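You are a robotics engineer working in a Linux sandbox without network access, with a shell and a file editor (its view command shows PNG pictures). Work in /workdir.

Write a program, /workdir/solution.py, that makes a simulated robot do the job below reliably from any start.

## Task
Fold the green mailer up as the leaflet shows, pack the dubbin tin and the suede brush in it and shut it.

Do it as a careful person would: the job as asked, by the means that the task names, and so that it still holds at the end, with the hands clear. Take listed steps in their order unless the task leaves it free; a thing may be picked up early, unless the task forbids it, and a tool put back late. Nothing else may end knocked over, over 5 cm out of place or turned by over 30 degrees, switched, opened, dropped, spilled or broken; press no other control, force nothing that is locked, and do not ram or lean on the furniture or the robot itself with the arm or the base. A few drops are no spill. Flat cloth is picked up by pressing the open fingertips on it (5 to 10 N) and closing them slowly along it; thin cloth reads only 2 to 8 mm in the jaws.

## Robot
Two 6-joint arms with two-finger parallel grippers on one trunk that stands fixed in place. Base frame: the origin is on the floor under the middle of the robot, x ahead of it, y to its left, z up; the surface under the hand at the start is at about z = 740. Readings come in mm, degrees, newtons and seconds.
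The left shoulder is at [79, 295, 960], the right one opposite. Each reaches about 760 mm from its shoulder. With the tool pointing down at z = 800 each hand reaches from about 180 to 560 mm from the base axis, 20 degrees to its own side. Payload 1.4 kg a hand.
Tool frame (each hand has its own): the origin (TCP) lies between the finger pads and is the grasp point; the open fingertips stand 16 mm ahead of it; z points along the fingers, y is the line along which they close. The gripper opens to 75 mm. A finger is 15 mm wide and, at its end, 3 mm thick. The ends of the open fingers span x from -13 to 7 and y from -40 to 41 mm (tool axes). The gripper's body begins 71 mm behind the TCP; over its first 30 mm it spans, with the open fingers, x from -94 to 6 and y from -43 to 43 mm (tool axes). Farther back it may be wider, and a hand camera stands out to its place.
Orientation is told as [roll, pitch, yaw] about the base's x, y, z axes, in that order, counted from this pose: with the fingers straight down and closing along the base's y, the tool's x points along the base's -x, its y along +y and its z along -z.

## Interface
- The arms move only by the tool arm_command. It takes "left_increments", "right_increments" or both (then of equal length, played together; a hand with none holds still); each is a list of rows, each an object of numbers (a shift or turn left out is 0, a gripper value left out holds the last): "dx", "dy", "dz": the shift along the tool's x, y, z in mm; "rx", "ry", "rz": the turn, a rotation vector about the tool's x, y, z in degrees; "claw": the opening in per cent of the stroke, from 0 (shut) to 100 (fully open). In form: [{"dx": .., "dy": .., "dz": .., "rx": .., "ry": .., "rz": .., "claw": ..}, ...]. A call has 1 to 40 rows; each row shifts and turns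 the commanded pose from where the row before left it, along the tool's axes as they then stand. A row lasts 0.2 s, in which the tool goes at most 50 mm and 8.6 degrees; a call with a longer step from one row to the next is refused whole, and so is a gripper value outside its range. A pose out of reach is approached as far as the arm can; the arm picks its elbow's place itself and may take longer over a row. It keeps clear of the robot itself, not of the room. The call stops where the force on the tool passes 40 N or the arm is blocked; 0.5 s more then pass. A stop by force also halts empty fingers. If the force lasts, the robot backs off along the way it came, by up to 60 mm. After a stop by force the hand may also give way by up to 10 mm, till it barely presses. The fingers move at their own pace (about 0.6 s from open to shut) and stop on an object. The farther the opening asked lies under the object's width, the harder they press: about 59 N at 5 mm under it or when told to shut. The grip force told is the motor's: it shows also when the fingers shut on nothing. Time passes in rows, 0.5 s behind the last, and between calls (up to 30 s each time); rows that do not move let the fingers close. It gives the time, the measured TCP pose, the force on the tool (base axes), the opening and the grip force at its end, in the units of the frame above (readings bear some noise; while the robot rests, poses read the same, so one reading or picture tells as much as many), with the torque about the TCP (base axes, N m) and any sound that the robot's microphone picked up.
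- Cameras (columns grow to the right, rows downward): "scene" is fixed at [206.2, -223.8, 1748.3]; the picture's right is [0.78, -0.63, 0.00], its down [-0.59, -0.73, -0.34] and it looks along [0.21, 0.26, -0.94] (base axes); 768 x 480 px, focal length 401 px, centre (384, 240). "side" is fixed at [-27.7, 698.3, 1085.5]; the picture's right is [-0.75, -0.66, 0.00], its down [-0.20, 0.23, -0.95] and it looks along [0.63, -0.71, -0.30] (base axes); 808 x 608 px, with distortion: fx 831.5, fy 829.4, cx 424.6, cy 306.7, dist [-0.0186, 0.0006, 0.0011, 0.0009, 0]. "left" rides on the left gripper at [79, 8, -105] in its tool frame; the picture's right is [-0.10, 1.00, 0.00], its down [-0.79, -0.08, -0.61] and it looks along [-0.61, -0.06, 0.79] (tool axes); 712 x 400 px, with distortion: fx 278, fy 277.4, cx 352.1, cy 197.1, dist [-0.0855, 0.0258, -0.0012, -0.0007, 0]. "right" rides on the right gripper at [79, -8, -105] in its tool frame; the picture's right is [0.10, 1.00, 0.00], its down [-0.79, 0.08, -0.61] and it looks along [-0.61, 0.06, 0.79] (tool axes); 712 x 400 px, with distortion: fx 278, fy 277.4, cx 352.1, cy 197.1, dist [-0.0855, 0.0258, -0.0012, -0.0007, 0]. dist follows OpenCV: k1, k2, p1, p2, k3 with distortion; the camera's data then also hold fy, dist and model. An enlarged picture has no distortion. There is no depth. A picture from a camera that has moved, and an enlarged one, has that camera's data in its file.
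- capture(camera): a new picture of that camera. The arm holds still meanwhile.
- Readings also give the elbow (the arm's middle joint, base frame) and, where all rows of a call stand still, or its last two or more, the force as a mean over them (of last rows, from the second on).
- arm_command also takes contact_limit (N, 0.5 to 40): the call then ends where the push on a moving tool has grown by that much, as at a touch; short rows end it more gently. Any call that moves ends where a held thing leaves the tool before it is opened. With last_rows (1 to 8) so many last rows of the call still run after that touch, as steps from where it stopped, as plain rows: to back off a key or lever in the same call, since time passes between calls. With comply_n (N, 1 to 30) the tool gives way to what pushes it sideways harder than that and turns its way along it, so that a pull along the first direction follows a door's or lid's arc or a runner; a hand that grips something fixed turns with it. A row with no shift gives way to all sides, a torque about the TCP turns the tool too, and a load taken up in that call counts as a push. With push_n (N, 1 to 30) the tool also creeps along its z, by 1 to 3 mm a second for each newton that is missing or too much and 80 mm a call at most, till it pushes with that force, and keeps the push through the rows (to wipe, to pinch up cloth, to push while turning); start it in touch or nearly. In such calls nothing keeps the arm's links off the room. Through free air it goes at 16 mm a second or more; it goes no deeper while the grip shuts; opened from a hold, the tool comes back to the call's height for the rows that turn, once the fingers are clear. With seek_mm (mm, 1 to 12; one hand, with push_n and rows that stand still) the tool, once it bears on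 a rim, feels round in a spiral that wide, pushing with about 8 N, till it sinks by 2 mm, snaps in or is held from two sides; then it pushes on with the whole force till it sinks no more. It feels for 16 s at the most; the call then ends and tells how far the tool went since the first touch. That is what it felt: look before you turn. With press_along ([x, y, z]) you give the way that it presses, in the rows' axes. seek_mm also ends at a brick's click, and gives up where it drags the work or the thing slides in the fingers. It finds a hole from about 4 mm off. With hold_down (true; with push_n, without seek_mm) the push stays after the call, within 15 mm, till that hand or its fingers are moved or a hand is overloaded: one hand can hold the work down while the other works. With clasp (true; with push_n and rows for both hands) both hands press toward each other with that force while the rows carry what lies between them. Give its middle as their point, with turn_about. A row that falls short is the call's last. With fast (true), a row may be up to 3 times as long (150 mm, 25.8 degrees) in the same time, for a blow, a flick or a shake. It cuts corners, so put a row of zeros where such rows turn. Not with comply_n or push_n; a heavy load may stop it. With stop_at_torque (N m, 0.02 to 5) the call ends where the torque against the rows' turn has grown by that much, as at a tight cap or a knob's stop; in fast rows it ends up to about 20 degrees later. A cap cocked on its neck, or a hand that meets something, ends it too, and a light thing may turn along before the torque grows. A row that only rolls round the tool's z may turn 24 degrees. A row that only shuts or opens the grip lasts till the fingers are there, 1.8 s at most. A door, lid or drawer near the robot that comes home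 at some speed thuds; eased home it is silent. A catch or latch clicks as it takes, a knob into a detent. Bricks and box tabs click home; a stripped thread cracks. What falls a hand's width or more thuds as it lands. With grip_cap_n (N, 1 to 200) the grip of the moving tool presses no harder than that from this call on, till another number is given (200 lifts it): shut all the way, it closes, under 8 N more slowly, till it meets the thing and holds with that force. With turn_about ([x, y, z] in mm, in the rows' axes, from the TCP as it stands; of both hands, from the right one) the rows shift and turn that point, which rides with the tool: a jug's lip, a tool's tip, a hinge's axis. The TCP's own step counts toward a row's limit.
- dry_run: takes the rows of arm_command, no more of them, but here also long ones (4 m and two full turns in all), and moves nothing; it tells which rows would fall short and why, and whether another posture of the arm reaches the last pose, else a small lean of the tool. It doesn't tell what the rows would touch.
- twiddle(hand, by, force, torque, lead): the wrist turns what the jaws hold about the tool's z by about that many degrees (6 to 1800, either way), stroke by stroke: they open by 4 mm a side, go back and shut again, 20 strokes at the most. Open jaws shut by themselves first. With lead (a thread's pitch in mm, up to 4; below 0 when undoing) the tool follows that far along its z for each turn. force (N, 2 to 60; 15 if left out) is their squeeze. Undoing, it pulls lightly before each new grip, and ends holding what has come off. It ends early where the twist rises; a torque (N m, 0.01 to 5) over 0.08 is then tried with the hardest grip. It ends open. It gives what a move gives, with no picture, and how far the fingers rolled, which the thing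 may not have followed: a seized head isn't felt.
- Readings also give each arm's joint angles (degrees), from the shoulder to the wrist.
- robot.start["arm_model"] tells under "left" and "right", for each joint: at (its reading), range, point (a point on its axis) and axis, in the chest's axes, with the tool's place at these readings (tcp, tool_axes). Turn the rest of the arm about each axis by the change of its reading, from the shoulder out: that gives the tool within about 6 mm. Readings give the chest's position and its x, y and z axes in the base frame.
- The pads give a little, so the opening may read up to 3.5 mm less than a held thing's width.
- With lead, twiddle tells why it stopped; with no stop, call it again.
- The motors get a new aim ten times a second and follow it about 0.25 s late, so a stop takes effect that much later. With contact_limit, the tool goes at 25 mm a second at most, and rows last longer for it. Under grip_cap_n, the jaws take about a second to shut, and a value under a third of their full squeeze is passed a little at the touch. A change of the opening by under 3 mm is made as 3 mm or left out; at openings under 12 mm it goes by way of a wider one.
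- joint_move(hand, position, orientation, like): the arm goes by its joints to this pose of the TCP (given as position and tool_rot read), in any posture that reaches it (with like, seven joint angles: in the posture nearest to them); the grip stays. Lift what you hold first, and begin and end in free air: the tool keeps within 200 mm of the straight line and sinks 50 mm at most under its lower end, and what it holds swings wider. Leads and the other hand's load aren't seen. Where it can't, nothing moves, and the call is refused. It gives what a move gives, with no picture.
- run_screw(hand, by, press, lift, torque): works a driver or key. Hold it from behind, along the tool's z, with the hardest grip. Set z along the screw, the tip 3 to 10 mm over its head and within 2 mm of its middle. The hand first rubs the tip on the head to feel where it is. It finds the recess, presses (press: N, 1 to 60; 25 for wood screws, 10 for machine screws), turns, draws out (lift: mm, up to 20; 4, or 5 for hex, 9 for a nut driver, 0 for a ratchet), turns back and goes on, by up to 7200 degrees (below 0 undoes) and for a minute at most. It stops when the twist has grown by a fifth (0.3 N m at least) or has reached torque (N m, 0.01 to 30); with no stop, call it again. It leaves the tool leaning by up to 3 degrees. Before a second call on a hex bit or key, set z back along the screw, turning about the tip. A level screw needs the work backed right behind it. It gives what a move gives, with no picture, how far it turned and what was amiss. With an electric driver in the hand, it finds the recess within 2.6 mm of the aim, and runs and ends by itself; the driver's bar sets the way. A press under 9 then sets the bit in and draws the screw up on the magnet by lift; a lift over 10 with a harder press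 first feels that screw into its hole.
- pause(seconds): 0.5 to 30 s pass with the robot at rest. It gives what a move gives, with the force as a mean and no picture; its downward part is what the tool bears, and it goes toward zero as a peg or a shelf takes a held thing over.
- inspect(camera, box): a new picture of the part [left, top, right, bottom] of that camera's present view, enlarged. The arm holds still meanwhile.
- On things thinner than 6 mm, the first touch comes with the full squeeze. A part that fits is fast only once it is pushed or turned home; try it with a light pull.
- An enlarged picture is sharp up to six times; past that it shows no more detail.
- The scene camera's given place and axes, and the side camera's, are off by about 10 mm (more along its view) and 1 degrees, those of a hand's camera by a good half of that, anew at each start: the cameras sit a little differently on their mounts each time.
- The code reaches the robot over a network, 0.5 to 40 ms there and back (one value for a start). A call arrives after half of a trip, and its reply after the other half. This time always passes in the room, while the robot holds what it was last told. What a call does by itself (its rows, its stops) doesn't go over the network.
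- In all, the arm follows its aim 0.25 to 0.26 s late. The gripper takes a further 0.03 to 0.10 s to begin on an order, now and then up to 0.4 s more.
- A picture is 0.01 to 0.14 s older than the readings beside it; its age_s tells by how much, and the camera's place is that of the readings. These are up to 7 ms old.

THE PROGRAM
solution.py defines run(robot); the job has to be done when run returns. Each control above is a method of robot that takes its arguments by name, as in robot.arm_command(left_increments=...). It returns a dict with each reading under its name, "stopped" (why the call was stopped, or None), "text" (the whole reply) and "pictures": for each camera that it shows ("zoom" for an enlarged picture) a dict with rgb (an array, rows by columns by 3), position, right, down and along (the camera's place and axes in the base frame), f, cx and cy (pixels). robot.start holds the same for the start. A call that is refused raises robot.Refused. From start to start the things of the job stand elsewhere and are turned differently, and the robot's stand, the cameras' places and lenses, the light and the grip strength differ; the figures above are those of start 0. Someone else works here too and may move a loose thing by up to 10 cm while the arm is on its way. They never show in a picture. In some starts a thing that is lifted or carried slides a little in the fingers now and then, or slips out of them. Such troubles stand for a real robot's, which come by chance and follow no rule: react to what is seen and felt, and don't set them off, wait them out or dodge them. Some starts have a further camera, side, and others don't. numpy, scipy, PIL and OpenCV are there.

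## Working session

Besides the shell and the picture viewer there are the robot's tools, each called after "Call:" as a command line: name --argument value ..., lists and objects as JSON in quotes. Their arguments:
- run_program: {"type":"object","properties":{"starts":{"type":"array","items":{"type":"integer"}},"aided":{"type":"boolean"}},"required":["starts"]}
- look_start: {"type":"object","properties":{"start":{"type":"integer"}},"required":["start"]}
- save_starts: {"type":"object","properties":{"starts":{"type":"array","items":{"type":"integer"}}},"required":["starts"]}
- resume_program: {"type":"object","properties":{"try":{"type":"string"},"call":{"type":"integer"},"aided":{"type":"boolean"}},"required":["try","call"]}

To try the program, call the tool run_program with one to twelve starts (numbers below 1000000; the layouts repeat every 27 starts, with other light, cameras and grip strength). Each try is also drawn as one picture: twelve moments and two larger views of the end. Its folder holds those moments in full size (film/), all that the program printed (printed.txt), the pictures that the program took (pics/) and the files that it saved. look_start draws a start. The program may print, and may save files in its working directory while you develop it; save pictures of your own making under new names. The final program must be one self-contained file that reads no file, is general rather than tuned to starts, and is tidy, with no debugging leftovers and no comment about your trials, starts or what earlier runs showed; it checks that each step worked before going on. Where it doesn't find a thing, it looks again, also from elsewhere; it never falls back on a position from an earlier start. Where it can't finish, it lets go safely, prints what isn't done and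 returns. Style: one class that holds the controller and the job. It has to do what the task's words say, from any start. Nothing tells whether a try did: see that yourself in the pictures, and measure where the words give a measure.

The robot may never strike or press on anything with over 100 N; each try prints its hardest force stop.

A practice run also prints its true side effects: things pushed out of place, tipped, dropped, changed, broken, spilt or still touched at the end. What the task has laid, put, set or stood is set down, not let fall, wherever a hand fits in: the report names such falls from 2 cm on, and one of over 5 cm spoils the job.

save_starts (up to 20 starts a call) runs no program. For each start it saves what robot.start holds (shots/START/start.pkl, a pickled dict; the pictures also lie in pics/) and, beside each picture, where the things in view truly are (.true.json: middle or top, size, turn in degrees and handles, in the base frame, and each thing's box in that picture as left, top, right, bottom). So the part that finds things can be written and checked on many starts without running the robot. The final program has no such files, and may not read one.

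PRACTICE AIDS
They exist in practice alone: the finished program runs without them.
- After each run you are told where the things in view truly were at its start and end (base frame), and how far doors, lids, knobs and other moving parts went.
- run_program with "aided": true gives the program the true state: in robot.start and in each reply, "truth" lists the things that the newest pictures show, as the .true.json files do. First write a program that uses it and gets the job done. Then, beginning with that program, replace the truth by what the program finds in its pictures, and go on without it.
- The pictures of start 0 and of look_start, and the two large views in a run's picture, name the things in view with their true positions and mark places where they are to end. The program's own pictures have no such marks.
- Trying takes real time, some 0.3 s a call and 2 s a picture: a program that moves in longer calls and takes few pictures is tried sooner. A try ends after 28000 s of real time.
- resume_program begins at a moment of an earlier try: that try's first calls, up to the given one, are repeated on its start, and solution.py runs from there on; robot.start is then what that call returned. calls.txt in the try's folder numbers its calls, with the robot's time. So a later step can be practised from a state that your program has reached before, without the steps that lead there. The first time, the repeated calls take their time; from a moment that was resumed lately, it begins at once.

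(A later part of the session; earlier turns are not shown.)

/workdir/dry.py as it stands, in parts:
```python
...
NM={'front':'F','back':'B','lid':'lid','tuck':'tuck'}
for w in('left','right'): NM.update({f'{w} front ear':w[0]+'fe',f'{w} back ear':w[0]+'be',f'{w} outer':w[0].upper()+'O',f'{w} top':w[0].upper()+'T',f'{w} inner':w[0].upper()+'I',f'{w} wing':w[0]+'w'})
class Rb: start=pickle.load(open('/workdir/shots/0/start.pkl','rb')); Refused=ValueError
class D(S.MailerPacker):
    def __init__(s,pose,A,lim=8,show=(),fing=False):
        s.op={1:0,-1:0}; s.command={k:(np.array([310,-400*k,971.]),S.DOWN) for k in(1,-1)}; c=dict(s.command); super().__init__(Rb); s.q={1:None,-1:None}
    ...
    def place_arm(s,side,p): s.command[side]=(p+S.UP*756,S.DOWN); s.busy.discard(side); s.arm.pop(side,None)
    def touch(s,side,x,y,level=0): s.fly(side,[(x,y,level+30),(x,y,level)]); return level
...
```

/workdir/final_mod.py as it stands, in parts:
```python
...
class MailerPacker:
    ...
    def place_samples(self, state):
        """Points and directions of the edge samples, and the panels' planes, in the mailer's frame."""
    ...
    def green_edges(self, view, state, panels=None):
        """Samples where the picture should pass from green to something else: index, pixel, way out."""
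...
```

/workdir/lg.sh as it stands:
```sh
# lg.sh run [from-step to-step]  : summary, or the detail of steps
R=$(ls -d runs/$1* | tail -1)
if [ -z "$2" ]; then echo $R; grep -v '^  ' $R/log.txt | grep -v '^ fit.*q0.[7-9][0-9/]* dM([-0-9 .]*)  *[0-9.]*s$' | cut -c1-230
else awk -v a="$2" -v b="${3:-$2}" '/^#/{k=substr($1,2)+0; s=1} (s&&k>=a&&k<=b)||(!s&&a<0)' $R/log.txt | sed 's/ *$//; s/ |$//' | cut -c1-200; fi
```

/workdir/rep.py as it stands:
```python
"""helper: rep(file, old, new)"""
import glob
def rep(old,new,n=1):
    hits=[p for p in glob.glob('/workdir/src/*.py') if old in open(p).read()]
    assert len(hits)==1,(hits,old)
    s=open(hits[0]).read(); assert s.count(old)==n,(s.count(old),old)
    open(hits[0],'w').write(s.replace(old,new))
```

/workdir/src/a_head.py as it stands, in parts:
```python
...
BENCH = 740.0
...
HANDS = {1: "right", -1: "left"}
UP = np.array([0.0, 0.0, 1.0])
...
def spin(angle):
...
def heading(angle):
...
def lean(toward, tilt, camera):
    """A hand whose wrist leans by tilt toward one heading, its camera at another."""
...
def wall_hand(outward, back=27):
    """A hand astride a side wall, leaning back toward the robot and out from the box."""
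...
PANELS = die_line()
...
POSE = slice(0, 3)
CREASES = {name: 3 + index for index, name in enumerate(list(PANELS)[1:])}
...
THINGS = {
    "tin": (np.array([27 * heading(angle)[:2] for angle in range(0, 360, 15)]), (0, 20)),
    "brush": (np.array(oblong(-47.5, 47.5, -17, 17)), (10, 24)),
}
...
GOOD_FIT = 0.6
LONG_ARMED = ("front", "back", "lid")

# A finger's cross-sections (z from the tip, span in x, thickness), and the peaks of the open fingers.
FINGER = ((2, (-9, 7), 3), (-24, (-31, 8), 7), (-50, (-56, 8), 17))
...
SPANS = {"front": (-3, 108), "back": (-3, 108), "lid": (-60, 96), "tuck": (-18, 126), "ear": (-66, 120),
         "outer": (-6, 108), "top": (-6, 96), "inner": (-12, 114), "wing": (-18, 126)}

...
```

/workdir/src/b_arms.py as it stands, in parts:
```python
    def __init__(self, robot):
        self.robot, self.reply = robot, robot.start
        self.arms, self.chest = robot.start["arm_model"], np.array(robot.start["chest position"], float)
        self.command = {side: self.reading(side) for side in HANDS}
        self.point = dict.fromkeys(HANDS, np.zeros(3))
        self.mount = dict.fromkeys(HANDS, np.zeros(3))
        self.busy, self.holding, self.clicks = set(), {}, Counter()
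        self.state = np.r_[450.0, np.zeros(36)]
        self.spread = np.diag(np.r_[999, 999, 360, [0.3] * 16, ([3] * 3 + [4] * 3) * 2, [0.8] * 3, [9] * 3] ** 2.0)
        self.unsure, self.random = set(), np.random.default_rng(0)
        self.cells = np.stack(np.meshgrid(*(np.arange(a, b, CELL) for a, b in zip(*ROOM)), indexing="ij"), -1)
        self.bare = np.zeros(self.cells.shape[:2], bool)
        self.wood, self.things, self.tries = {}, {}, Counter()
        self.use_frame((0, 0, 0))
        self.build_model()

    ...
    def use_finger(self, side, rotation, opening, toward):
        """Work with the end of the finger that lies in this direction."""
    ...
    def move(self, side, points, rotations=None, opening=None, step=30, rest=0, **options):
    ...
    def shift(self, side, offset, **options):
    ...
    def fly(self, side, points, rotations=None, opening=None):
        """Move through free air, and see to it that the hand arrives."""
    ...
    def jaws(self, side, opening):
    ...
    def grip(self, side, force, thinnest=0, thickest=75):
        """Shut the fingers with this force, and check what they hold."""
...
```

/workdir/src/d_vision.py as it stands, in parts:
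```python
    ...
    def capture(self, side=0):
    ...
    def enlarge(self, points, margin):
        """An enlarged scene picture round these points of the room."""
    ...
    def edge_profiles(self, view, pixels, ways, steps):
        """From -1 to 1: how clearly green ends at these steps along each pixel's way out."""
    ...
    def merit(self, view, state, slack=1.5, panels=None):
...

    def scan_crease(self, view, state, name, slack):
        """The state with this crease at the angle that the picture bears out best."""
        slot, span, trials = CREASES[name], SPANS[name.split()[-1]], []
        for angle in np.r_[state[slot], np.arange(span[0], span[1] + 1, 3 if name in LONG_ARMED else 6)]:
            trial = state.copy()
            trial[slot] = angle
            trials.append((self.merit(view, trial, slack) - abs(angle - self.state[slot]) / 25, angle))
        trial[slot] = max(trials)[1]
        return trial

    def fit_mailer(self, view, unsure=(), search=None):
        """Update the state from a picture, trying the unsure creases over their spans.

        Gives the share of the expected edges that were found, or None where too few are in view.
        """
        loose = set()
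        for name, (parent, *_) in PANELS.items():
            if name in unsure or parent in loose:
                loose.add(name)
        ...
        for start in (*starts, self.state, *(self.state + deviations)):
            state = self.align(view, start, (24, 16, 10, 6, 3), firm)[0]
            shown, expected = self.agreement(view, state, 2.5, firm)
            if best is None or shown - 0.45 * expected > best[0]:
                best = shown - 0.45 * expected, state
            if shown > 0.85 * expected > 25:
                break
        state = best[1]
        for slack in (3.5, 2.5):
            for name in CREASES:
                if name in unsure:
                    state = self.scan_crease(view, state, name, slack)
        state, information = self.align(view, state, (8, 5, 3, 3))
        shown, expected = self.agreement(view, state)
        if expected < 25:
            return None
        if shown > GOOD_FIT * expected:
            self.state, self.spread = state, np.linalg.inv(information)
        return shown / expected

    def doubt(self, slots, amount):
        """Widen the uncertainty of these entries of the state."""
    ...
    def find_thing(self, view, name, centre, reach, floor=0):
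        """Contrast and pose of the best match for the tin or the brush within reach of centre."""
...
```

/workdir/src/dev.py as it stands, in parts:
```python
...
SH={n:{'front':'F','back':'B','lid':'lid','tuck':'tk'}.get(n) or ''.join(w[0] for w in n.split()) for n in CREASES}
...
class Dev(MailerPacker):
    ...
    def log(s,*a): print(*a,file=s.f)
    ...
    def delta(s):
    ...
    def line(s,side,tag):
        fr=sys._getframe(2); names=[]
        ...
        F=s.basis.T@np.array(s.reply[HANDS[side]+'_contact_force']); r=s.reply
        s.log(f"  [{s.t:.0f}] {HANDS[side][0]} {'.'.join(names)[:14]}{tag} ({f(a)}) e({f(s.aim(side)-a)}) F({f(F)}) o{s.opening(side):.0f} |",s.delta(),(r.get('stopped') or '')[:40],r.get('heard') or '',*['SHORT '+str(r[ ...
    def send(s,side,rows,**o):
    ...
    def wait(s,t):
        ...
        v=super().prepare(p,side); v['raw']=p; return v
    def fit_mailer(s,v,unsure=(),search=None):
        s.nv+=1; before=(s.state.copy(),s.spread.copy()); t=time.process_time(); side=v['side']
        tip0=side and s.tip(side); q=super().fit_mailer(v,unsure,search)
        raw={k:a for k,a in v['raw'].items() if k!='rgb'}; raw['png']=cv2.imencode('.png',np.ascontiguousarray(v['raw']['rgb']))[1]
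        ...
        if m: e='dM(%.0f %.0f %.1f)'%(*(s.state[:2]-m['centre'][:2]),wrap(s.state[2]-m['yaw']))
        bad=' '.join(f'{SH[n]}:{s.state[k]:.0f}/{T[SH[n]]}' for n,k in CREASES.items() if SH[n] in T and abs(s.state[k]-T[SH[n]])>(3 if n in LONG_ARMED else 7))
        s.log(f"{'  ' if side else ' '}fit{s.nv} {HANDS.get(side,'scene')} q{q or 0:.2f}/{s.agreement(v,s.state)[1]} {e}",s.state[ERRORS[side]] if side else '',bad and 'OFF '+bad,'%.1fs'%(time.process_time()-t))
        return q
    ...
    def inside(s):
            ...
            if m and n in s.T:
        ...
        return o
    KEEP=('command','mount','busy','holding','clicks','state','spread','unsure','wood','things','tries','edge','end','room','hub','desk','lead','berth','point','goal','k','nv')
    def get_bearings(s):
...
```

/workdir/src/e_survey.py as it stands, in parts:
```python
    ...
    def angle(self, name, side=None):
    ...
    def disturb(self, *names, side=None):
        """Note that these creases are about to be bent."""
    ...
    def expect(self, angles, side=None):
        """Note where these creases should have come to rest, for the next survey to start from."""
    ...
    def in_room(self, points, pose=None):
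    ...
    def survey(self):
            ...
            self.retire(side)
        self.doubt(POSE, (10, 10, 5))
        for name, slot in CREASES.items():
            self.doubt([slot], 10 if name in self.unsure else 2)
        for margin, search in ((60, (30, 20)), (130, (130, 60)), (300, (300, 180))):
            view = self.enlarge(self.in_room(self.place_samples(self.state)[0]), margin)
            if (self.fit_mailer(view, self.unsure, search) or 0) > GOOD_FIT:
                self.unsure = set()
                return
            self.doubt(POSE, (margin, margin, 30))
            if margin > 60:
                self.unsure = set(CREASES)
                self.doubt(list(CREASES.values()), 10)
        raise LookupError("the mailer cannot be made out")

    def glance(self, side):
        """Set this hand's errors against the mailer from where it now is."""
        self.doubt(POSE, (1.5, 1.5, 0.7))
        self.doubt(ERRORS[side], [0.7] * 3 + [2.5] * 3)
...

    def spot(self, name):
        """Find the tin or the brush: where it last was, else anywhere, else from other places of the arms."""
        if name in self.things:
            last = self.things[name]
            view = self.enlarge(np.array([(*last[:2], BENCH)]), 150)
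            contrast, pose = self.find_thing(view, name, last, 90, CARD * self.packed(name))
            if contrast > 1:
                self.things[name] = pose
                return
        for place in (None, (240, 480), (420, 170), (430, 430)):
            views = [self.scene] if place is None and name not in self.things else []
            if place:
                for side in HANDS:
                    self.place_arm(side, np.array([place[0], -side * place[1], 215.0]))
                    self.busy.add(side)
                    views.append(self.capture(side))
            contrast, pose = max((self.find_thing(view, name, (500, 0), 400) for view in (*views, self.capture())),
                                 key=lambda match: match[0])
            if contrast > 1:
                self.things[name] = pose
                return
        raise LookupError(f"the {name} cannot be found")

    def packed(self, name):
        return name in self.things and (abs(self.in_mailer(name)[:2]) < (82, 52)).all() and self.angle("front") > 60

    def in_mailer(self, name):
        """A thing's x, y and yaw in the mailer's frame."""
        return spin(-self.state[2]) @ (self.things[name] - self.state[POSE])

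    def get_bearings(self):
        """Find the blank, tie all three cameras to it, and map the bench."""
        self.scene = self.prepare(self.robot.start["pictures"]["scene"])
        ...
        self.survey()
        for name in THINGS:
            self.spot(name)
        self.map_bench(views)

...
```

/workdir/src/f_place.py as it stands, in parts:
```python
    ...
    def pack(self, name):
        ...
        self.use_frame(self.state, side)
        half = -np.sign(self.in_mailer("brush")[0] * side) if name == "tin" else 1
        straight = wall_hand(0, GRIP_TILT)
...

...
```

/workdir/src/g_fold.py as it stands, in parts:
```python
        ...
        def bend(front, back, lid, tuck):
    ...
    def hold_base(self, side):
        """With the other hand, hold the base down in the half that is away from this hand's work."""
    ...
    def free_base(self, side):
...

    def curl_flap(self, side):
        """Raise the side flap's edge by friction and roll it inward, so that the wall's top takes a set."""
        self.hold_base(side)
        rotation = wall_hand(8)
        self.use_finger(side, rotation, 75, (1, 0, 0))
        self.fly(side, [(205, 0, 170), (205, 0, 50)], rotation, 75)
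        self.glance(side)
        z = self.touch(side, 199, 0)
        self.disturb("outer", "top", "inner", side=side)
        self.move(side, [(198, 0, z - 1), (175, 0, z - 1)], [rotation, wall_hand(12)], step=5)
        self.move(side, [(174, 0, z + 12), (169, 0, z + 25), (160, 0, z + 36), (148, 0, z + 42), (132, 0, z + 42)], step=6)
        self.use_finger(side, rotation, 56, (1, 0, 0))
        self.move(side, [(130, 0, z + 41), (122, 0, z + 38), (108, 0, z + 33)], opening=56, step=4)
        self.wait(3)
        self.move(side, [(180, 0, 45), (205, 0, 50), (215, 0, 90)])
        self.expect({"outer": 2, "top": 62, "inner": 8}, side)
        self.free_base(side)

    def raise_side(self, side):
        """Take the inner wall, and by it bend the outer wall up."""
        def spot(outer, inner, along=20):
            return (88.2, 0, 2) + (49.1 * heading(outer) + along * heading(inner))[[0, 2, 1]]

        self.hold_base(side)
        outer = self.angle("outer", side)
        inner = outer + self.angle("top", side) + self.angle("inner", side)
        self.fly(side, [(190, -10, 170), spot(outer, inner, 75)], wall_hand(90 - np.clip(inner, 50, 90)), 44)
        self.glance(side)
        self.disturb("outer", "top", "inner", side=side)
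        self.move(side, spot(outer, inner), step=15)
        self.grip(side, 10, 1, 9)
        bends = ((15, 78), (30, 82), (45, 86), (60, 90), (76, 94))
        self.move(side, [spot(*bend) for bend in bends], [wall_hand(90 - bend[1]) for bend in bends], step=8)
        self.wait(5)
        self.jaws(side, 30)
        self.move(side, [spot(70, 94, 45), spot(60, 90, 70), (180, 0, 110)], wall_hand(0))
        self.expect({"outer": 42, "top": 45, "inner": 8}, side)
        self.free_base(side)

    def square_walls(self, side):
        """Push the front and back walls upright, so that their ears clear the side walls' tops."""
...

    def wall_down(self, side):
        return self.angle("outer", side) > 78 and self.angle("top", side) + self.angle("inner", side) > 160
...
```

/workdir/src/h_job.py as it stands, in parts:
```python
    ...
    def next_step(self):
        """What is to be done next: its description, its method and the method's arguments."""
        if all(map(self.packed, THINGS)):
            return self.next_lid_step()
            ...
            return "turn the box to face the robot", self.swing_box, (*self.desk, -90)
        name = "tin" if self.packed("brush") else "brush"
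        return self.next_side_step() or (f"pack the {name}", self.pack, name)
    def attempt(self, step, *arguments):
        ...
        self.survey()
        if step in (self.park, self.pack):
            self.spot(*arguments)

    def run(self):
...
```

```bash
cd /workdir && sh lg.sh 073
```

```text
runs/073_start1
#6 t291.7 [F=76 lid=-4 tk=-6 lfe=-13 rfe=-13 M=428,61,-175] -> turn the box to face the robot
#7 t315.2 [F=76 B=87 lid=2 tk=-5 lfe=-13 lbe=-13 rfe=-13 rbe=-13 M=447,35,-91] -> fold the right ears in
#8 t385.2 [F=79 B=76 lid=2 tk=-5 lfe=-13 lbe=-13 rfe=92 rbe=90 M=446,35,-91] -> fold the left ears in
#9 t446.7 [F=77 B=78 tk=-5 lfe=96 lbe=82 rfe=92 rbe=90 M=445,34,-91] -> curl the right flap
#10 t494.6 [F=77 B=78 tk=-5 lfe=96 lbe=82 rfe=92 rbe=90 rt=59 ri=6 M=442,36,-91] -> raise the right wall
#11 t541.7 [F=77 B=78 tk=-5 lfe=96 lbe=82 rfe=92 rbe=90 ro=37 rt=52 ri=5 M=442,36,-91] -> square the walls for the right side
 fit37 scene q0.96/313 dM(-0 1 -0.7)  OFF rt:49/56 1.6s
#12 t595.0 [F=87 B=79 tk=-6 lfe=96 lbe=82 rfe=92 rbe=90 ro=31 rt=56 ri=6 M=443,37,-90] -> roll the right wall in
#13 t653.3 [F=88 B=88 tk=-6 lfe=95 lbe=82 rfe=89 rbe=89 ro=90 rt=80 ri=99 M=442,37,-90] -> curl the left flap
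 fit43 scene q0.94/234 dM(1 1 0.1)  OFF lo:-7/0 lt:43/10 li:-6/23 0.7s
#14 t700.0 [F=88 B=88 tk=-6 lfe=95 lbe=82 lt=10 li=23 rfe=89 rbe=89 ro=90 rt=80 ri=99 M=438,34,-91] -> curl the left flap
 fit46 scene q0.93/235 dM(1 1 -0.1)  OFF lo:-10/0 lt:58/14 li:22/58 0.7s
#15 t745.2 [F=88 B=88 lid=-2 tk=-6 lfe=95 lbe=82 lt=14 li=58 rfe=89 rbe=89 ro=90 rt=80 ri=99 M=434,31,-91] -> raise the left wall
!! raise the left wall: the left hand was stopped
 fit49 scene q0.82/263 dM(1 1 0.1)  OFF lo:13/41 lt:54/14 0.6s
#16 t794.0 [F=88 B=88 lid=-2 tk=-6 lfe=95 lbe=83 lo=41 lt=14 li=35 rfe=89 rbe=89 ro=90 rt=80 ri=99 M=434,31,-91] -> raise the left wall
 fit52 scene q0.79/268 dM(1 1 -0.2)  OFF lt:44/16 li:3/27 0.8s
#17 t845.0 [F=88 B=88 lid=-2 tk=-6 lfe=95 lbe=83 lo=41 lt=16 li=27 rfe=89 rbe=89 ro=90 rt=80 ri=99 M=431,29,-90] -> roll the left wall in
 fit55 scene q0.76/231 dM(1 2 0.1)  OFF lt:73/33 li:90/70 2.3s
#18 t900.5 [F=89 B=89 lid=-2 tk=-6 lfe=89 lbe=86 lo=52 lt=33 li=70 rfe=89 rbe=89 ro=90 rt=80 ri=99 M=430,28,-90] -> roll the left wall in
!! roll the left wall in: the mailer is not where it was
 fit58 scene q0.76/230 dM(1 2 -0.2)  OFF lt:76/33 li:87/70 0.4s
#19 t933.0 [F=89 B=89 lid=-2 tk=-6 lfe=89 lbe=85 lo=52 lt=33 li=70 rfe=89 rbe=89 ro=90 rt=80 ri=99 M=425,22,-90] -> roll the left wall in
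 fit61 scene q0.76/230 dM(1 1 0.2)  OFF lt:72/34 li:91/71 2.1s
#20 t995.2 [F=89 B=89 lid=-6 tk=-6 lfe=89 lbe=86 lo=52 lt=34 li=71 rfe=90 rbe=90 ro=90 rt=80 ri=99 M=423,22,-90] -> roll the left wall in
 fit64 scene q0.74/234 dM(0 2 0.2)  OFF lt:80/34 li:98/71 2.2s
#21 t1057.0 [F=89 B=89 lid=-6 tk=-6 lfe=89 lbe=86 lo=52 lt=34 li=71 rfe=90 rbe=90 ro=90 rt=80 ri=99 M=422,21,-90] -> roll the left wall in
 fit67 scene q0.79/222 dM(1 2 -0.5)  OFF lfe:96/89 lt:70/34 li:87/71 2.2s
#22 t1116.0 [F=89 B=89 lid=-6 tk=-6 lfe=89 lbe=86 lo=52 lt=34 li=71 rfe=90 rbe=90 ro=90 rt=80 ri=99 M=420,20,-89] -> roll the left wall in
!! Not done: could not roll the left wall in (5 tries were not enough); the steps after that are left undone.
END t1116 calls 477 wall 840
```

```bash
cd /workdir && sh lg.sh 073 9 9 | grep -v retire; sh lg.sh 073 11 15 | grep -v "retire\|hold_base.fly\|hold_base.pin\.\|hold_base (\|free_base"
```

```text
#9 t446.7 [F=77 B=78 tk=-5 lfe=96 lbe=82 rfe=92 rbe=90 M=445,34,-91] -> curl the right flap
  [454] l hold_base.fly (61 -12 111) e(-1 2 -1) F(1 -2 0) o0
  fit29 left q0.93/123 dM(0 0 -0.5) [-1.6  0.1  4.  -2.3  1.6  1.4]  0.1s
  [456] l hold_base (43 -9 63) e(-1 4 -3) F(0 0 1) o0
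  [458] l hold_base.pin. (37 -4 17) e(-1 0 -2) F(0 -1 1) o0
  [459] l hold_base.pin. (36 -6 5) e(0 0 0) F(1 -2 2) o0 |  stopped in row 6 (left hand): the force
  [462] l hold_base.pin. (39 -9 1) e(16 -27 -16) F(2 -3 21) o0
  [466] r fly (203 -3 51) e(2 3 -1) F(0 0 0) o75
  fit30 right q0.91/130 dM(1 1 -0.9) [-0.6  1.1 -2.9  2.5  0.2  3.1]  0.1s
  [468] r touch.fly (199 -3 13) e(0 3 -1) F(0 0 1) o75
  [470] r touch (200 -1 1) e(0 0 0) F(2 -1 0) o75 |  stopped in row 7 (right hand): the force
  [472] r  (192 -3 1) e(-17 3 0) F(3 0 5) o75
  [475] r  (145 -1 42) e(-13 1 1) F(4 -2 2) o75 | ro=7 rt=52 ri=18
  [478] r  (116 -1 35) e(-8 1 0) F(3 -2 2) o56 | ro=3 rt=106 ri=15
  wait 3 | ro=4 rt=108 ri=14
  [483] r  (213 3 88) e(2 -3 2) F(0 0 0) o56 | rt=59 ri=6
  [485] l free_base.lift (-57 -24 95) e(9 15 18) F(1 2 -2) o0 | ro=0 M=442,36,-91
  [487] l free_base (-193 -36 157) e(3 -4 3) F(-1 0 -2) o0
 fit31 scene q0.77/332 dM(1 1 -0.3)   0.8s
#11 t541.7 [F=77 B=78 tk=-5 lfe=96 lbe=82 rfe=92 rbe=90 ro=37 rt=52 ri=5 M=442,36,-91] -> square the walls for the right side
  fit35 left q0.96/144 dM(0 1 -0.1) [-1.7  0.2  3.8 -0.7  2.1  0.9]  0.1s
  [558] r fly (173 -71 111) e(-3 1 -1) F(1 0 2) o0
  fit36 right q0.90/175 dM(-0 2 0.0) [-0.   0.2 -2.2  0.1 -1.3 -0.1]  0.1s
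  [563] r fly (68 83 28) e(0 2 0) F(0 5 -1) o0
  [564] r  (68 60 28) e(0 -8 0) F(2 6 0) o0 | B=93
  wait 2
  [570] r  (67 82 29) e(1 -2 -1) F(1 -5 2) o0 | B=79 lid=-1
  [572] r  (150 -100 89) e(0 5 1) F(0 1 -1) o0
  [574] r fly (58 -87 30) e(-3 2 0) F(2 -1 1) o0
  [576] r  (54 -56 28) e(1 4 2) F(2 -4 2) o0 | F=93 ro=31 rt=56 ri=6 M=443,36,-90
  wait 2
  [582] r  (56 -82 27) e(-1 2 3) F(0 0 -2) o0 | F=87
  [584] r  (181 -16 131) e(-1 -4 -1) F(1 -1 -1) o0
 fit37 scene q0.96/313 dM(-0 1 -0.7)  OFF rt:49/56 1.6s
#12 t595.0 [F=87 B=79 tk=-6 lfe=96 lbe=82 rfe=92 rbe=90 ro=31 rt=56 ri=6 M=443,37,-90] -> roll the right wall in
  fit38 left q0.98/139 dM(-0 1 -0.7) [-1.6  0.2  3.8 -0.6  2.   0.3]  0.1s
  [615] r fly (149 -12 120) e(1 2 0) F(1 -1 1) o48
  fit39 right q0.90/170 dM(1 1 -0.6) [ 0.5  0.7 -2.9  1.6 -1.4 -0.6]  0.1s
  [619] r fly (187 -2 40) e(-2 2 -2) F(0 1 1) o48
  [621] r press (120 -4 37) e(-2 4 1) F(2 -3 2) o48 | ro=66 rt=78 ri=8
  [622] r press (91 -3 38) e(-4 3 0) F(3 -2 3) o48 | ro=85 rt=73
  [624] r press (89 1 36) e(5 -1 -5) F(2 -2 3) o44 | B=80 rbe=98 ro=91 rt=75 ri=21
  [625] r press (89 4 30) e(7 -4 -4) F(1 -3 4) o38 | rfe=95 rbe=96 rt=74 ri=51
  [626] r press (88 5 20) e(8 -5 -4) F(1 -1 3) o34 | B=81 rfe=92 rbe=93 ro=90 ri=71
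  [627] r press (88 4 11) e(7 -4 -2) F(1 -2 2) o34 | rbe=89 ro=88 rt=77 ri=72
  [629] r  (82 4 11) e(3 -4 1) F(0 1 -1) o8 | B=82 lfe=95 rfe=90 rbe=90 ro=90 rt=70 ri=110
  [630] r  (82 4 13) e(3 -4 3) F(-3 4 -5) o8
  [631] r jaws (84 1 14) e(1 -1 2) F(-1 2 -2) o16 | rbe=89 ri=109
  [632] r  (85 0 24) e(0 0 2) F(-2 2 -1) o16 | rbe=90
  [635] r grip (83 0 24) e(2 0 2) F(-3 3 0) o9 | ri=110 M=442,37,-90
  [636] r  (84 0 23) e(1 0 -1) F(-1 0 0) o9
  [636] r  (84 0 22) e(1 0 -4) F(0 -1 9) o9
  [637] r  (85 0 21) e(0 0 -7) F(1 -3 17) o9
  [638] r  (85 0 20) e(0 0 -10) F(2 -7 22) o9 | rt=71 ri=109
  [638] r  (85 -1 19) e(0 1 -13) F(3 -9 28) o9 | rt=75 ri=105
  [639] r  (86 -1 15) e(-1 1 -13) F(2 -9 30) o9 | B=83 rt=80 ri=101  click, click
  [640] r jaws (86 -2 6) e(-1 2 -4) F(3 -5 12) o26 | F=88 B=88 rfe=89 rbe=89 ri=99
  [642] r  (189 -17 140) e(1 -3 0) F(-1 1 -1) o26
 fit40 scene q0.94/262 dM(1 1 -0.5)   2.0s
#13 t653.3 [F=88 B=88 tk=-6 lfe=95 lbe=82 rfe=89 rbe=89 ro=90 rt=80 ri=99 M=442,37,-90] -> curl the left flap
  fit41 right q0.96/81 dM(1 1 -0.7) [ 0.1  0.3 -3.1  1.6  0.7  2.1]  0.1s
  [672] l fly (206 -2 50) e(-1 2 0) F(0 0 1) o75
  fit42 left q0.84/123 dM(0 2 -0.2) [-1.2 -0.7  3.4 -1.2  0.2  0.9]  0.1s
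  [674] l touch.fly (198 -2 13) e(1 2 -1) F(0 0 2) o75
  [676] l touch (199 -1 2) e(0 0 0) F(0 -1 1) o75 |  stopped in row 6 (left hand): the force
  [678] l  (195 -2 1) e(-20 2 0) F(6 -1 10) o75
  [681] l  (163 -3 43) e(-31 3 1) F(10 -5 9) o75 | lt=24 li=32
  [684] l  (163 -2 38) e(-55 2 -2) F(16 -6 16) o58 | lt=6 li=46
  wait 3 | li=47
  [689] l  (215 4 89) e(0 -4 1) F(0 1 -1) o56 | lt=10 li=23
 fit43 scene q0.94/234 dM(1 1 0.1)  OFF lo:-7/0 lt:43/10 li:-6/23 0.7s
#14 t700.0 [F=88 B=88 tk=-6 lfe=95 lbe=82 lt=10 li=23 rfe=89 rbe=89 ro=90 rt=80 ri=99 M=438,34,-91] -> curl the left flap
  fit44 right q0.96/90 dM(1 1 0.2) [-0.1  0.3 -3.2  1.6  0.9  2.1] OFF lt:42/10 li:-6/23 0.1s
  [717] l fly (205 1 52) e(0 -1 -2) F(0 0 1) o75
  fit45 left q0.87/114 dM(1 1 0.2) [-0.8 -0.9  3.3 -1.3  0.5  0.7] OFF lt:35/10 li:0/23 0.1s
  [720] l touch.fly (198 1 13) e(1 -1 -1) F(1 1 1) o75
  [721] l touch (200 0 2) e(0 0 0) F(0 -1 1) o75 |  stopped in row 6 (left hand): the force
  [723] l  (188 -1 1) e(-13 1 0) F(4 -1 6) o75
  [726] l  (140 2 45) e(-8 -2 -1) F(4 -3 1) o75 | lo=13 lt=26 li=49
  [729] l  (116 1 34) e(-8 -1 1) F(3 -1 1) o56 | lo=4 lt=30 li=102
  wait 3 | li=104
  [734] l  (214 4 91) e(1 -4 -1) F(0 1 -1) o56 | lt=14 li=58
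 fit46 scene q0.93/235 dM(1 1 -0.1)  OFF lo:-10/0 lt:58/14 li:22/58 0.7s
#15 t745.2 [F=88 B=88 lid=-2 tk=-6 lfe=95 lbe=82 lt=14 li=58 rfe=89 rbe=89 ro=90 rt=80 ri=99 M=434,31,-91] -> raise the left wall
  fit47 right q0.95/93 dM(1 1 -0.1) [ 0.1  0.1 -3.2  2.1  0.8  2. ] OFF lo:-9/0 lt:58/14 li:22/58 0.1s
  [767] l fly (162 -2 66) e(0 2 -1) F(1 0 1) o44
  fit48 left q0.75/133 dM(0 1 -0.3) [-0.7 -1.4  3.2 -1.6  2.   0.9] OFF lt:45/14 li:32/58 0.2s
  [770] l  (144 -4 13) e(-1 4 0) F(0 0 1) o44
  [774] l grip (147 -1 12) e(-4 1 1) F(0 -2 0) o3 | li=56
  [777] l  (99 -1 66) e(-1 1 3) F(2 0 -5) o3 | lbe=88 lo=76 lt=8 li=10
  wait 5 | M=434,31,-91
  [783] l jaws (100 -1 67) e(0 0 0) F(1 0 0) o30 | lbe=86 lo=57 lt=13 li=33 stopped in row 1 (right hand): the force
!! raise the left wall: the left hand was stopped
 fit49 scene q0.82/263 dM(1 1 0.1)  OFF lo:13/41 lt:54/14 0.6s
```

```bash
cd /workdir && sh lg.sh 073 15 15 | grep "hold_base.pin"; sh lg.sh 073 17 18 | grep -v "retire\|hold_base.fly\|hold_base.pin\.\|hold_base (\|free_base"; grep -i "force" runs/073*/calls.txt | head -3
```

```text
  [757] r hold_base.pin. (32 -1 17) e(4 -3 -2) F(0 1 0) o0
  [758] r hold_base.pin. (32 -1 17) e(4 -3 -2) F(1 0 0) o0
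  [759] r hold_base.pin. (37 -6 12) e(-1 2 3) F(-1 1 0) o0
  [761] r hold_base.pin. (37 -3 6) e(0 0 0) F(1 -1 0) o0 | M=435,31,-91 stopped in row 5 (right hand): the force
  [764] r hold_base.pin. (40 -6 1) e(22 -27 -19) F(2 -2 20) o0
#17 t845.0 [F=88 B=88 lid=-2 tk=-6 lfe=95 lbe=83 lo=41 lt=16 li=27 rfe=89 rbe=89 ro=90 rt=80 ri=99 M=431,29,-90] -> roll the left wall in
  fit53 right q0.94/101 dM(1 1 -0.2) [ 0.1  0.  -3.3  1.4  1.5  2. ] OFF lt:43/16 li:3/27 0.1s
  [862] l fly (151 -12 120) e(-1 2 0) F(0 0 1) o48
  fit54 left q0.91/144 dM(-0 1 -0.4) [-1.3 -1.5  3.4 -1.2  1.5 -0.3] OFF lt:43/16 li:3/27 0.1s
  [865] l fly (188 -1 38) e(-3 1 0) F(1 -1 1) o48
  [867] l press (119 -1 38) e(-1 1 0) F(0 -1 1) o48 | lbe=88 lo=81 lt=23 li=45
  [869] l press (89 -2 37) e(-2 2 1) F(3 -3 2) o48 | lbe=90 lo=90 lt=26 li=52
  [870] l press (91 1 33) e(3 -1 -2) F(0 0 1) o42 | lt=32 li=73
  [871] l press (90 4 29) e(6 -4 -3) F(1 -3 2) o40 | lt=36 li=87
  [872] l press (91 4 19) e(5 -4 -3) F(1 -2 3) o34 | lfe=90 lbe=89 lo=86 lt=38 li=108
  [874] l press (91 3 11) e(4 -3 -2) F(0 -1 2) o34 | lfe=89 lt=31 li=113
  [876] l  (86 3 11) e(-1 -3 1) F(-4 3 -8) o8 | lfe=90 lbe=90 lo=91 lt=55 li=124 M=431,29,-90
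  [877] l  (85 3 12) e(0 -3 4) F(-2 1 -10) o8 | lt=57 li=122
  [878] l jaws (83 2 14) e(2 -2 2) F(-2 1 -3) o16 | lo=90 lt=48
  [879] l  (82 0 22) e(3 0 4) F(-1 1 -2) o16 | lt=45 li=123
  [881] l grip (85 0 23) e(0 0 3) F(-1 4 1) o9 | B=89 lo=91 lt=54 M=431,30,-89
  [882] l  (85 0 22) e(0 0 0) F(-1 2 0) o9 | lt=56 li=122
  [883] l  (86 0 21) e(-1 0 -3) F(0 0 8) o9 | lt=57
  [884] l  (86 0 20) e(-1 0 -6) F(0 -3 16) o8 | lt=58 li=121
  [884] l  (86 0 19) e(-1 0 -9) F(1 -8 23) o9 | lo=90 lt=60 li=120
  [885] l  (86 0 15) e(-1 0 -9) F(1 -9 26) o9 | F=89 li=119
  [886] l  (86 1 12) e(-1 -1 -10) F(1 -8 27) o9 | lt=61
  [886] l  (86 2 8) e(-1 -2 -10) F(2 -9 27) o9
  [887] l jaws (86 3 3) e(-1 -3 -5) F(2 -3 12) o26 | lt=52 li=116
  [890] l  (190 -16 138) e(0 -4 2) F(0 1 0) o26 | lfe=89 lt=33
 fit55 scene q0.76/231 dM(1 2 0.1)  OFF lt:73/33 li:90/70 2.3s
#18 t900.5 [F=89 B=89 lid=-2 tk=-6 lfe=89 lbe=86 lo=52 lt=33 li=70 rfe=89 rbe=89 ro=90 rt=80 ri=99 M=430,28,-90] -> roll the left wall in
  fit56 right q0.68/115 dM(1 2 0.1) [ 0.2 -0.2 -3.3  1.   2.   2. ] OFF lt:77/33 li:86/70 0.3s
  [920] l fly (149 -15 121) e(1 5 -1) F(0 0 2) o48
  [921] l fly (149 -14 121) e(1 4 -1) F(0 0 0) o48
  fit57 left q0.53/120 dM(1 1 0.1) [-1.3 -1.5  3.4 -1.1  1.6 -0.4] OFF lt:77/33 li:86/70 0.2s
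!! roll the left wall in: the mailer is not where it was
 fit58 scene q0.76/230 dM(1 2 -0.2)  OFF lt:76/33 li:87/70 0.4s
```

```bash
cd /workdir
python3 - <<'E'
from rep import rep
s=open('src/g_fold.py').read()
old=s[s.index('    def curl_flap('):s.index('    def wall_down(')]
rep(old,'''    def curl_flap(self, side):
        """Raise the side flap's edge by friction and roll it inward, so that the wall's top takes a set."""
        def path(*points):
            return [(x, -14, floor + z) for x, z in points]

        self.hold_base(side)
        rotation = wall_hand(8)
        self.use_finger(side, rotation, 75, (1, 0, 0))
        self.fly(side, [(205, -14, 170), (205, -14, 50)], rotation, 75)
        self.glance(side)
        floor = self.touch(side, 199, -14)
        self.disturb("outer", "top", "inner", side=side)
        self.move(side, path((198, -1), (175, -1)), [rotation, wall_hand(12)], step=5)
        self.move(side, path((174, 12), (169, 25), (160, 36), (148, 42), (132, 42)), step=6)
        self.use_finger(side, rotation, 56, (1, 0, 0))
        self.move(side, path((130, 41), (122, 38), (108, 33)), opening=56, step=4)
        self.wait(4)
        self.move(side, path((180, 45), (205, 50), (215, 90)))
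        self.expect({"outer": 1, "top": 60, "inner": 7}, side)
        self.free_base(side)

    def raise_side(self, side):
        """Take the inner wall, and by it bend the outer wall up."""
        def spot(outer, inner, along=20):
            return (88.2, -10, 2) + (49.1 * heading(outer) + along * heading(inner))[[0, 2, 1]]

        self.hold_base(side)
        outer = self.angle("outer", side)
        inner = outer + self.angle("top", side) + self.angle("inner", side)
        self.fly(side, [(190, -20, 170), spot(outer, inner, 75)], wall_hand(90 - np.clip(inner, 50, 90)), 44)
        self.glance(side)
        self.disturb("outer", "top", "inner", side=side)
        self.move(side, spot(outer, inner), step=15)
        self.grip(side, 10, 1, 9)
        bends = ((15, 78), (30, 82), (45, 86), (60, 90), (76, 94))
        self.move(side, [spot(*bend) for bend in bends], [wall_hand(90 - bend[1]) for bend in bends], step=8)
        self.wait(5)
        self.jaws(side, 30)
        self.move(side, [spot(70, 94, 45), spot(60, 90, 70), (180, -10, 110)], wall_hand(0))
        self.expect({"outer": 40, "top": 50, "inner": 7}, side)
        self.free_base(side)

    def square_walls(self, side):
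        """Push the front and back walls upright, so that their ears clear the side walls' tops."""
        self.hold_base(side)
        self.disturb("front", "back", "lid")
        self.fly(side, [(190, -60, 170), (170, -70, 110)], lean(-15, 40, -105), 0)
        self.glance(side)
        if self.angle("back") < 85:
            self.fly(side, [(200, 0, 110), (190, 95, 60), (130, 95, 30), (68, 85, 28)], lean(0, 58, -90))
            self.move(side, (68, 53, 28), step=6, rest=5)
            self.move(side, (68, 76, 28), step=1)
            self.move(side, [(130, 95, 30), (190, 95, 60), (200, 0, 110), (150, -95, 90)], step=38)
        if self.angle("front") < 85:
            self.fly(side, [(80, -90, 50), (55, -85, 30)], lean(-60, 45, -120))
            self.move(side, (55, -52, 30), step=6, rest=5)
            self.move(side, (55, -76, 30), step=2)
            self.move(side, [(80, -90, 100), (180, -20, 130)])
        self.free_base(side)

    def roll_wall(self, side):
        """Stand the outer wall up and bring the inner one down in the open fingers, then seat its tabs."""
        def press(*poses):
            for x, z, outward, opening in poses:
                self.use_finger(side, wall_hand(outward), opening, (1, 0, 0))
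                self.move(side, (x, -7, z), wall_hand(outward), opening, step=8)

        self.hold_base(side)
        self.clicks[side] = 0
        self.fly(side, [(190, -20, 170), (150, -15, 120)], wall_hand(10), 48)
        self.glance(side)
        self.disturb("outer", "top", "inner", "front", "back", "lid", side=side)
        if self.wall_down(side):
            self.fly(side, (85, -7, 85), wall_hand(0), 34)
        else:
            self.use_finger(side, wall_hand(38), 48, (1, 0, 0))
            self.fly(side, [(195, -7, 90), (195, -7, 60), (185, -7, 38)], wall_hand(38))
            press((118, 38, 38, 48), (87, 38, 38, 48))
            if self.tries[self.goal] > 1:
                press((87, 44, 45, 22), (87, 38, 45, 22), (87, 32, 45, 22), (87, 28, 42, 22))
                self.wait(7)
                press((89, 36, 38, 44))
            press((94, 31, 22, 44), (96, 26, 9, 40), (96, 16, 2, 36))
        press((95, 9, 0, 34))
        self.point[side] = np.zeros(3)
        self.move(side, (85, -7, 12), opening=0, rest=6, grip_cap_n=45)
        self.holding[side] = 26
        self.move(side, (85, -7, 16), step=2)
        self.jaws(side, 16)
        self.move(side, (85, -7, 26), step=4)
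        self.grip(side, 17 + 2 * self.tries[self.goal])
        for _ in range(7):
            if self.clicks[side] < 2:
                self.shift(side, -UP * 4)
        self.jaws(side, 26)
        self.move(side, [(85, -7, 90), (190, -20, 140)])
        self.expect({"outer": 90, "top": 80, "inner": 99} if self.clicks[side] else {"outer": 55, "inner": 65}, side)
        self.free_base(side)

''')
s=open('src/d_vision.py').read()
old=s[s.index('    def scan_crease('):s.index('    def fit_mailer(')]
rep(old,'''    def scan_creases(self, view, state, names, slack):
        """The state with these creases at the angles that the picture bears out best."""
        slots, trials = [CREASES[name] for name in names], []
        spans = [(*SPANS[name.split()[-1]], len(names) * (3 if name in LONG_ARMED else 5)) for name in names]
        for angles in (state[slots], *product(*(np.arange(*span) for span in spans))):
            trial = state.copy()
            trial[slots] = angles
            trials.append((self.merit(view, trial, slack) - abs(trial - self.state)[slots].sum() / 25, trial))
        return max(trials, key=lambda trial: trial[0])[1]

    def misfits(self, view):
        """The creases of the panels whose edges the picture does not show where they are expected."""
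        index, pixels, ways = self.green_edges(view, self.state)
        missing = self.edge_profiles(view, pixels, ways, np.arange(-2.5, 2.6)).max(1, initial=0) < 0.3
        names = set()
        for number, (name, (parent, *_)) in enumerate(PANELS.items()):
            own = missing[self.samples[index, 0] == number]
            if own.sum() >= max(6, len(own) / 2):
                names |= {name, parent, name.replace("inner", "outer")}
        return names & set(CREASES)

''')
rep('''        for slack in (3.5, 2.5):
            for name in CREASES:
                if name in unsure:
                    state = self.scan_crease(view, state, name, slack)
''','''        singles = [(name,) for name in CREASES if name in unsure and not name.endswith("top")]
        pairs = [pair for pair in CHAINS if thorough and set(pair) <= set(unsure)]
        for slack, groups in ((4.5, pairs), (3.5, singles), (2.5, singles)):
            for names in groups:
                state = self.scan_creases(view, state, names, slack)
''')
rep("def fit_mailer(self, view, unsure=(), search=None):","def fit_mailer(self, view, unsure=(), search=None, thorough=False):")
rep('''LONG_ARMED = ("front", "back", "lid")
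''','''LONG_ARMED = ("front", "back", "lid")
CHAINS = (("back", "lid"), ("right outer", "right inner"), ("left outer", "left inner"))
''')
rep('"inner": (-12, 114)','"inner": (-50, 114)')
s=open('src/e_survey.py').read()
old=s[s.index('        self.doubt(POSE, (10, 10, 5))'):s.index('    def glance(')]
rep(old,'''        self.doubt(POSE, (10, 10, 5))
        self.doubt(list(CREASES.values()), 2)
        for margin, search in ((60, (30, 20)), (130, (130, 60)), (300, (300, 180))):
            view = self.enlarge(self.in_room(self.place_samples(self.state)[0]), margin)
            for thorough in (False, True):
                self.doubt([CREASES[name] for name in self.unsure], 10)
                fit = self.fit_mailer(view, self.unsure, search, thorough) or 0
                self.unsure = self.misfits(view) if fit > GOOD_FIT else set(CREASES)
                if not self.unsure:
                    break
            if fit > GOOD_FIT:
                self.unsure = set()
                return
            self.doubt(POSE, (margin, margin, 30))
        raise LookupError("the mailer cannot be made out")

''')
rep("def fit_mailer(s,v,unsure=(),search=None):","def fit_mailer(s,v,unsure=(),search=None,thorough=False):")
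rep("q=super().fit_mailer(v,unsure,search)","q=super().fit_mailer(v,unsure,search,thorough)")
rep("bad and 'OFF '+bad,","bad and 'OFF '+bad,('THOROUGH '+','.join(SH[n] for n in unsure)) if thorough else '',")
rep("""o{s.opening(side):.0f} |",s.delta()""","""o{s.opening(side):.0f}{' H%.0f'%np.linalg.norm(r[HANDS[-side]+'_contact_force']) if -side in s.busy else ''} |",s.delta()""")
rep("""for n,k in CREASES.items() if SH[n] in T and abs""","""for n,k in CREASES.items() if SH[n] in T and n[-3:] not in('top','ner') and abs""")
rep("        s.log(f\"{'  ' if side else ' '}fit","        for w in('left','right'):\n            a=s.state[CREASES[w+' top']]+s.state[CREASES[w+' inner']]; b=T.get(w[0]+'t',0)+T.get(w[0]+'i',0)\n            if abs(a-b)>12: bad+=f' {w[0]}sum:{a:.0f}/{b}'\n        s.log(f\"{'  ' if side else ' '}fit")
# things ride with the box
s=open('src/e_survey.py').read()
old=s[s.index('    def spot('):s.index('    def get_bearings(')]
rep(old,'''    def spot(self, name):
        """Find the tin or the brush: where it last was, else anywhere, else from other places of the arms."""
        if name in self.things:
            last = self.things[name]
            view = self.enlarge(np.array([(*last[:2], BENCH)]), 150)
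            contrast, pose = self.find_thing(view, name, last, 90)
            if contrast > 1:
                self.things[name] = pose
                return
        for place in (None, (240, 480), (420, 170), (430, 430)):
            views = [self.scene] if place is None and name not in self.things else []
            if place:
                for side in HANDS:
                    self.place_arm(side, np.array([place[0], -side * place[1], 215.0]))
                    self.busy.add(side)
                    views.append(self.capture(side))
            contrast, pose = max((self.find_thing(view, name, (500, 0), 400) for view in (*views, self.capture())),
                                 key=lambda match: match[0])
            if contrast > 1:
                self.things[name] = pose
                return
        raise LookupError(f"the {name} cannot be found")

    def check_packed(self, name):
        """Look where a thing has come to lie, and note its place if that is in the box."""
        self.spot(name)
        place = spin(-self.state[2]) @ (self.things[name] - self.state[POSE])
        if (abs(place[:2]) < (82, 52)).all():
            self.contents[name] = place
            del self.things[name]

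''')
rep("self.wood, self.things, self.tries = {}, {}, Counter()","self.wood, self.things, self.contents, self.tries = {}, {}, {}, Counter()")
rep('''-np.sign(self.in_mailer("brush")[0] * side)''','''-np.sign(self.contents["brush"][0] * side)''')
rep("if all(map(self.packed, THINGS)):","if not self.things:")
rep('''        for name in THINGS:
            if not self.wall_down(-1)''','''        for name in self.things:
            if not self.wall_down(-1)''')
rep('''"tin" if self.packed("brush") else "brush"''','''"brush" if "brush" in self.things else "tin"''')
rep('''        if step in (self.park, self.pack):
            self.spot(*arguments)
''','''        if step == self.pack:
            self.check_packed(*arguments)
        elif step == self.park:
            self.spot(*arguments)
''')
rep("'things','tries'","'things','contents','tries'")
E
python3 mk.py dev '' 073 13; sed -n 1,3p runs/073_start1/calls.txt; wc -l runs/073_start1/calls.txt
```

```text
073_start1 ['356']
1 0.8 s arm_command
2 1.6 s joint_move
3 2.4 s arm_command
644 runs/073_start1/calls.txt
```

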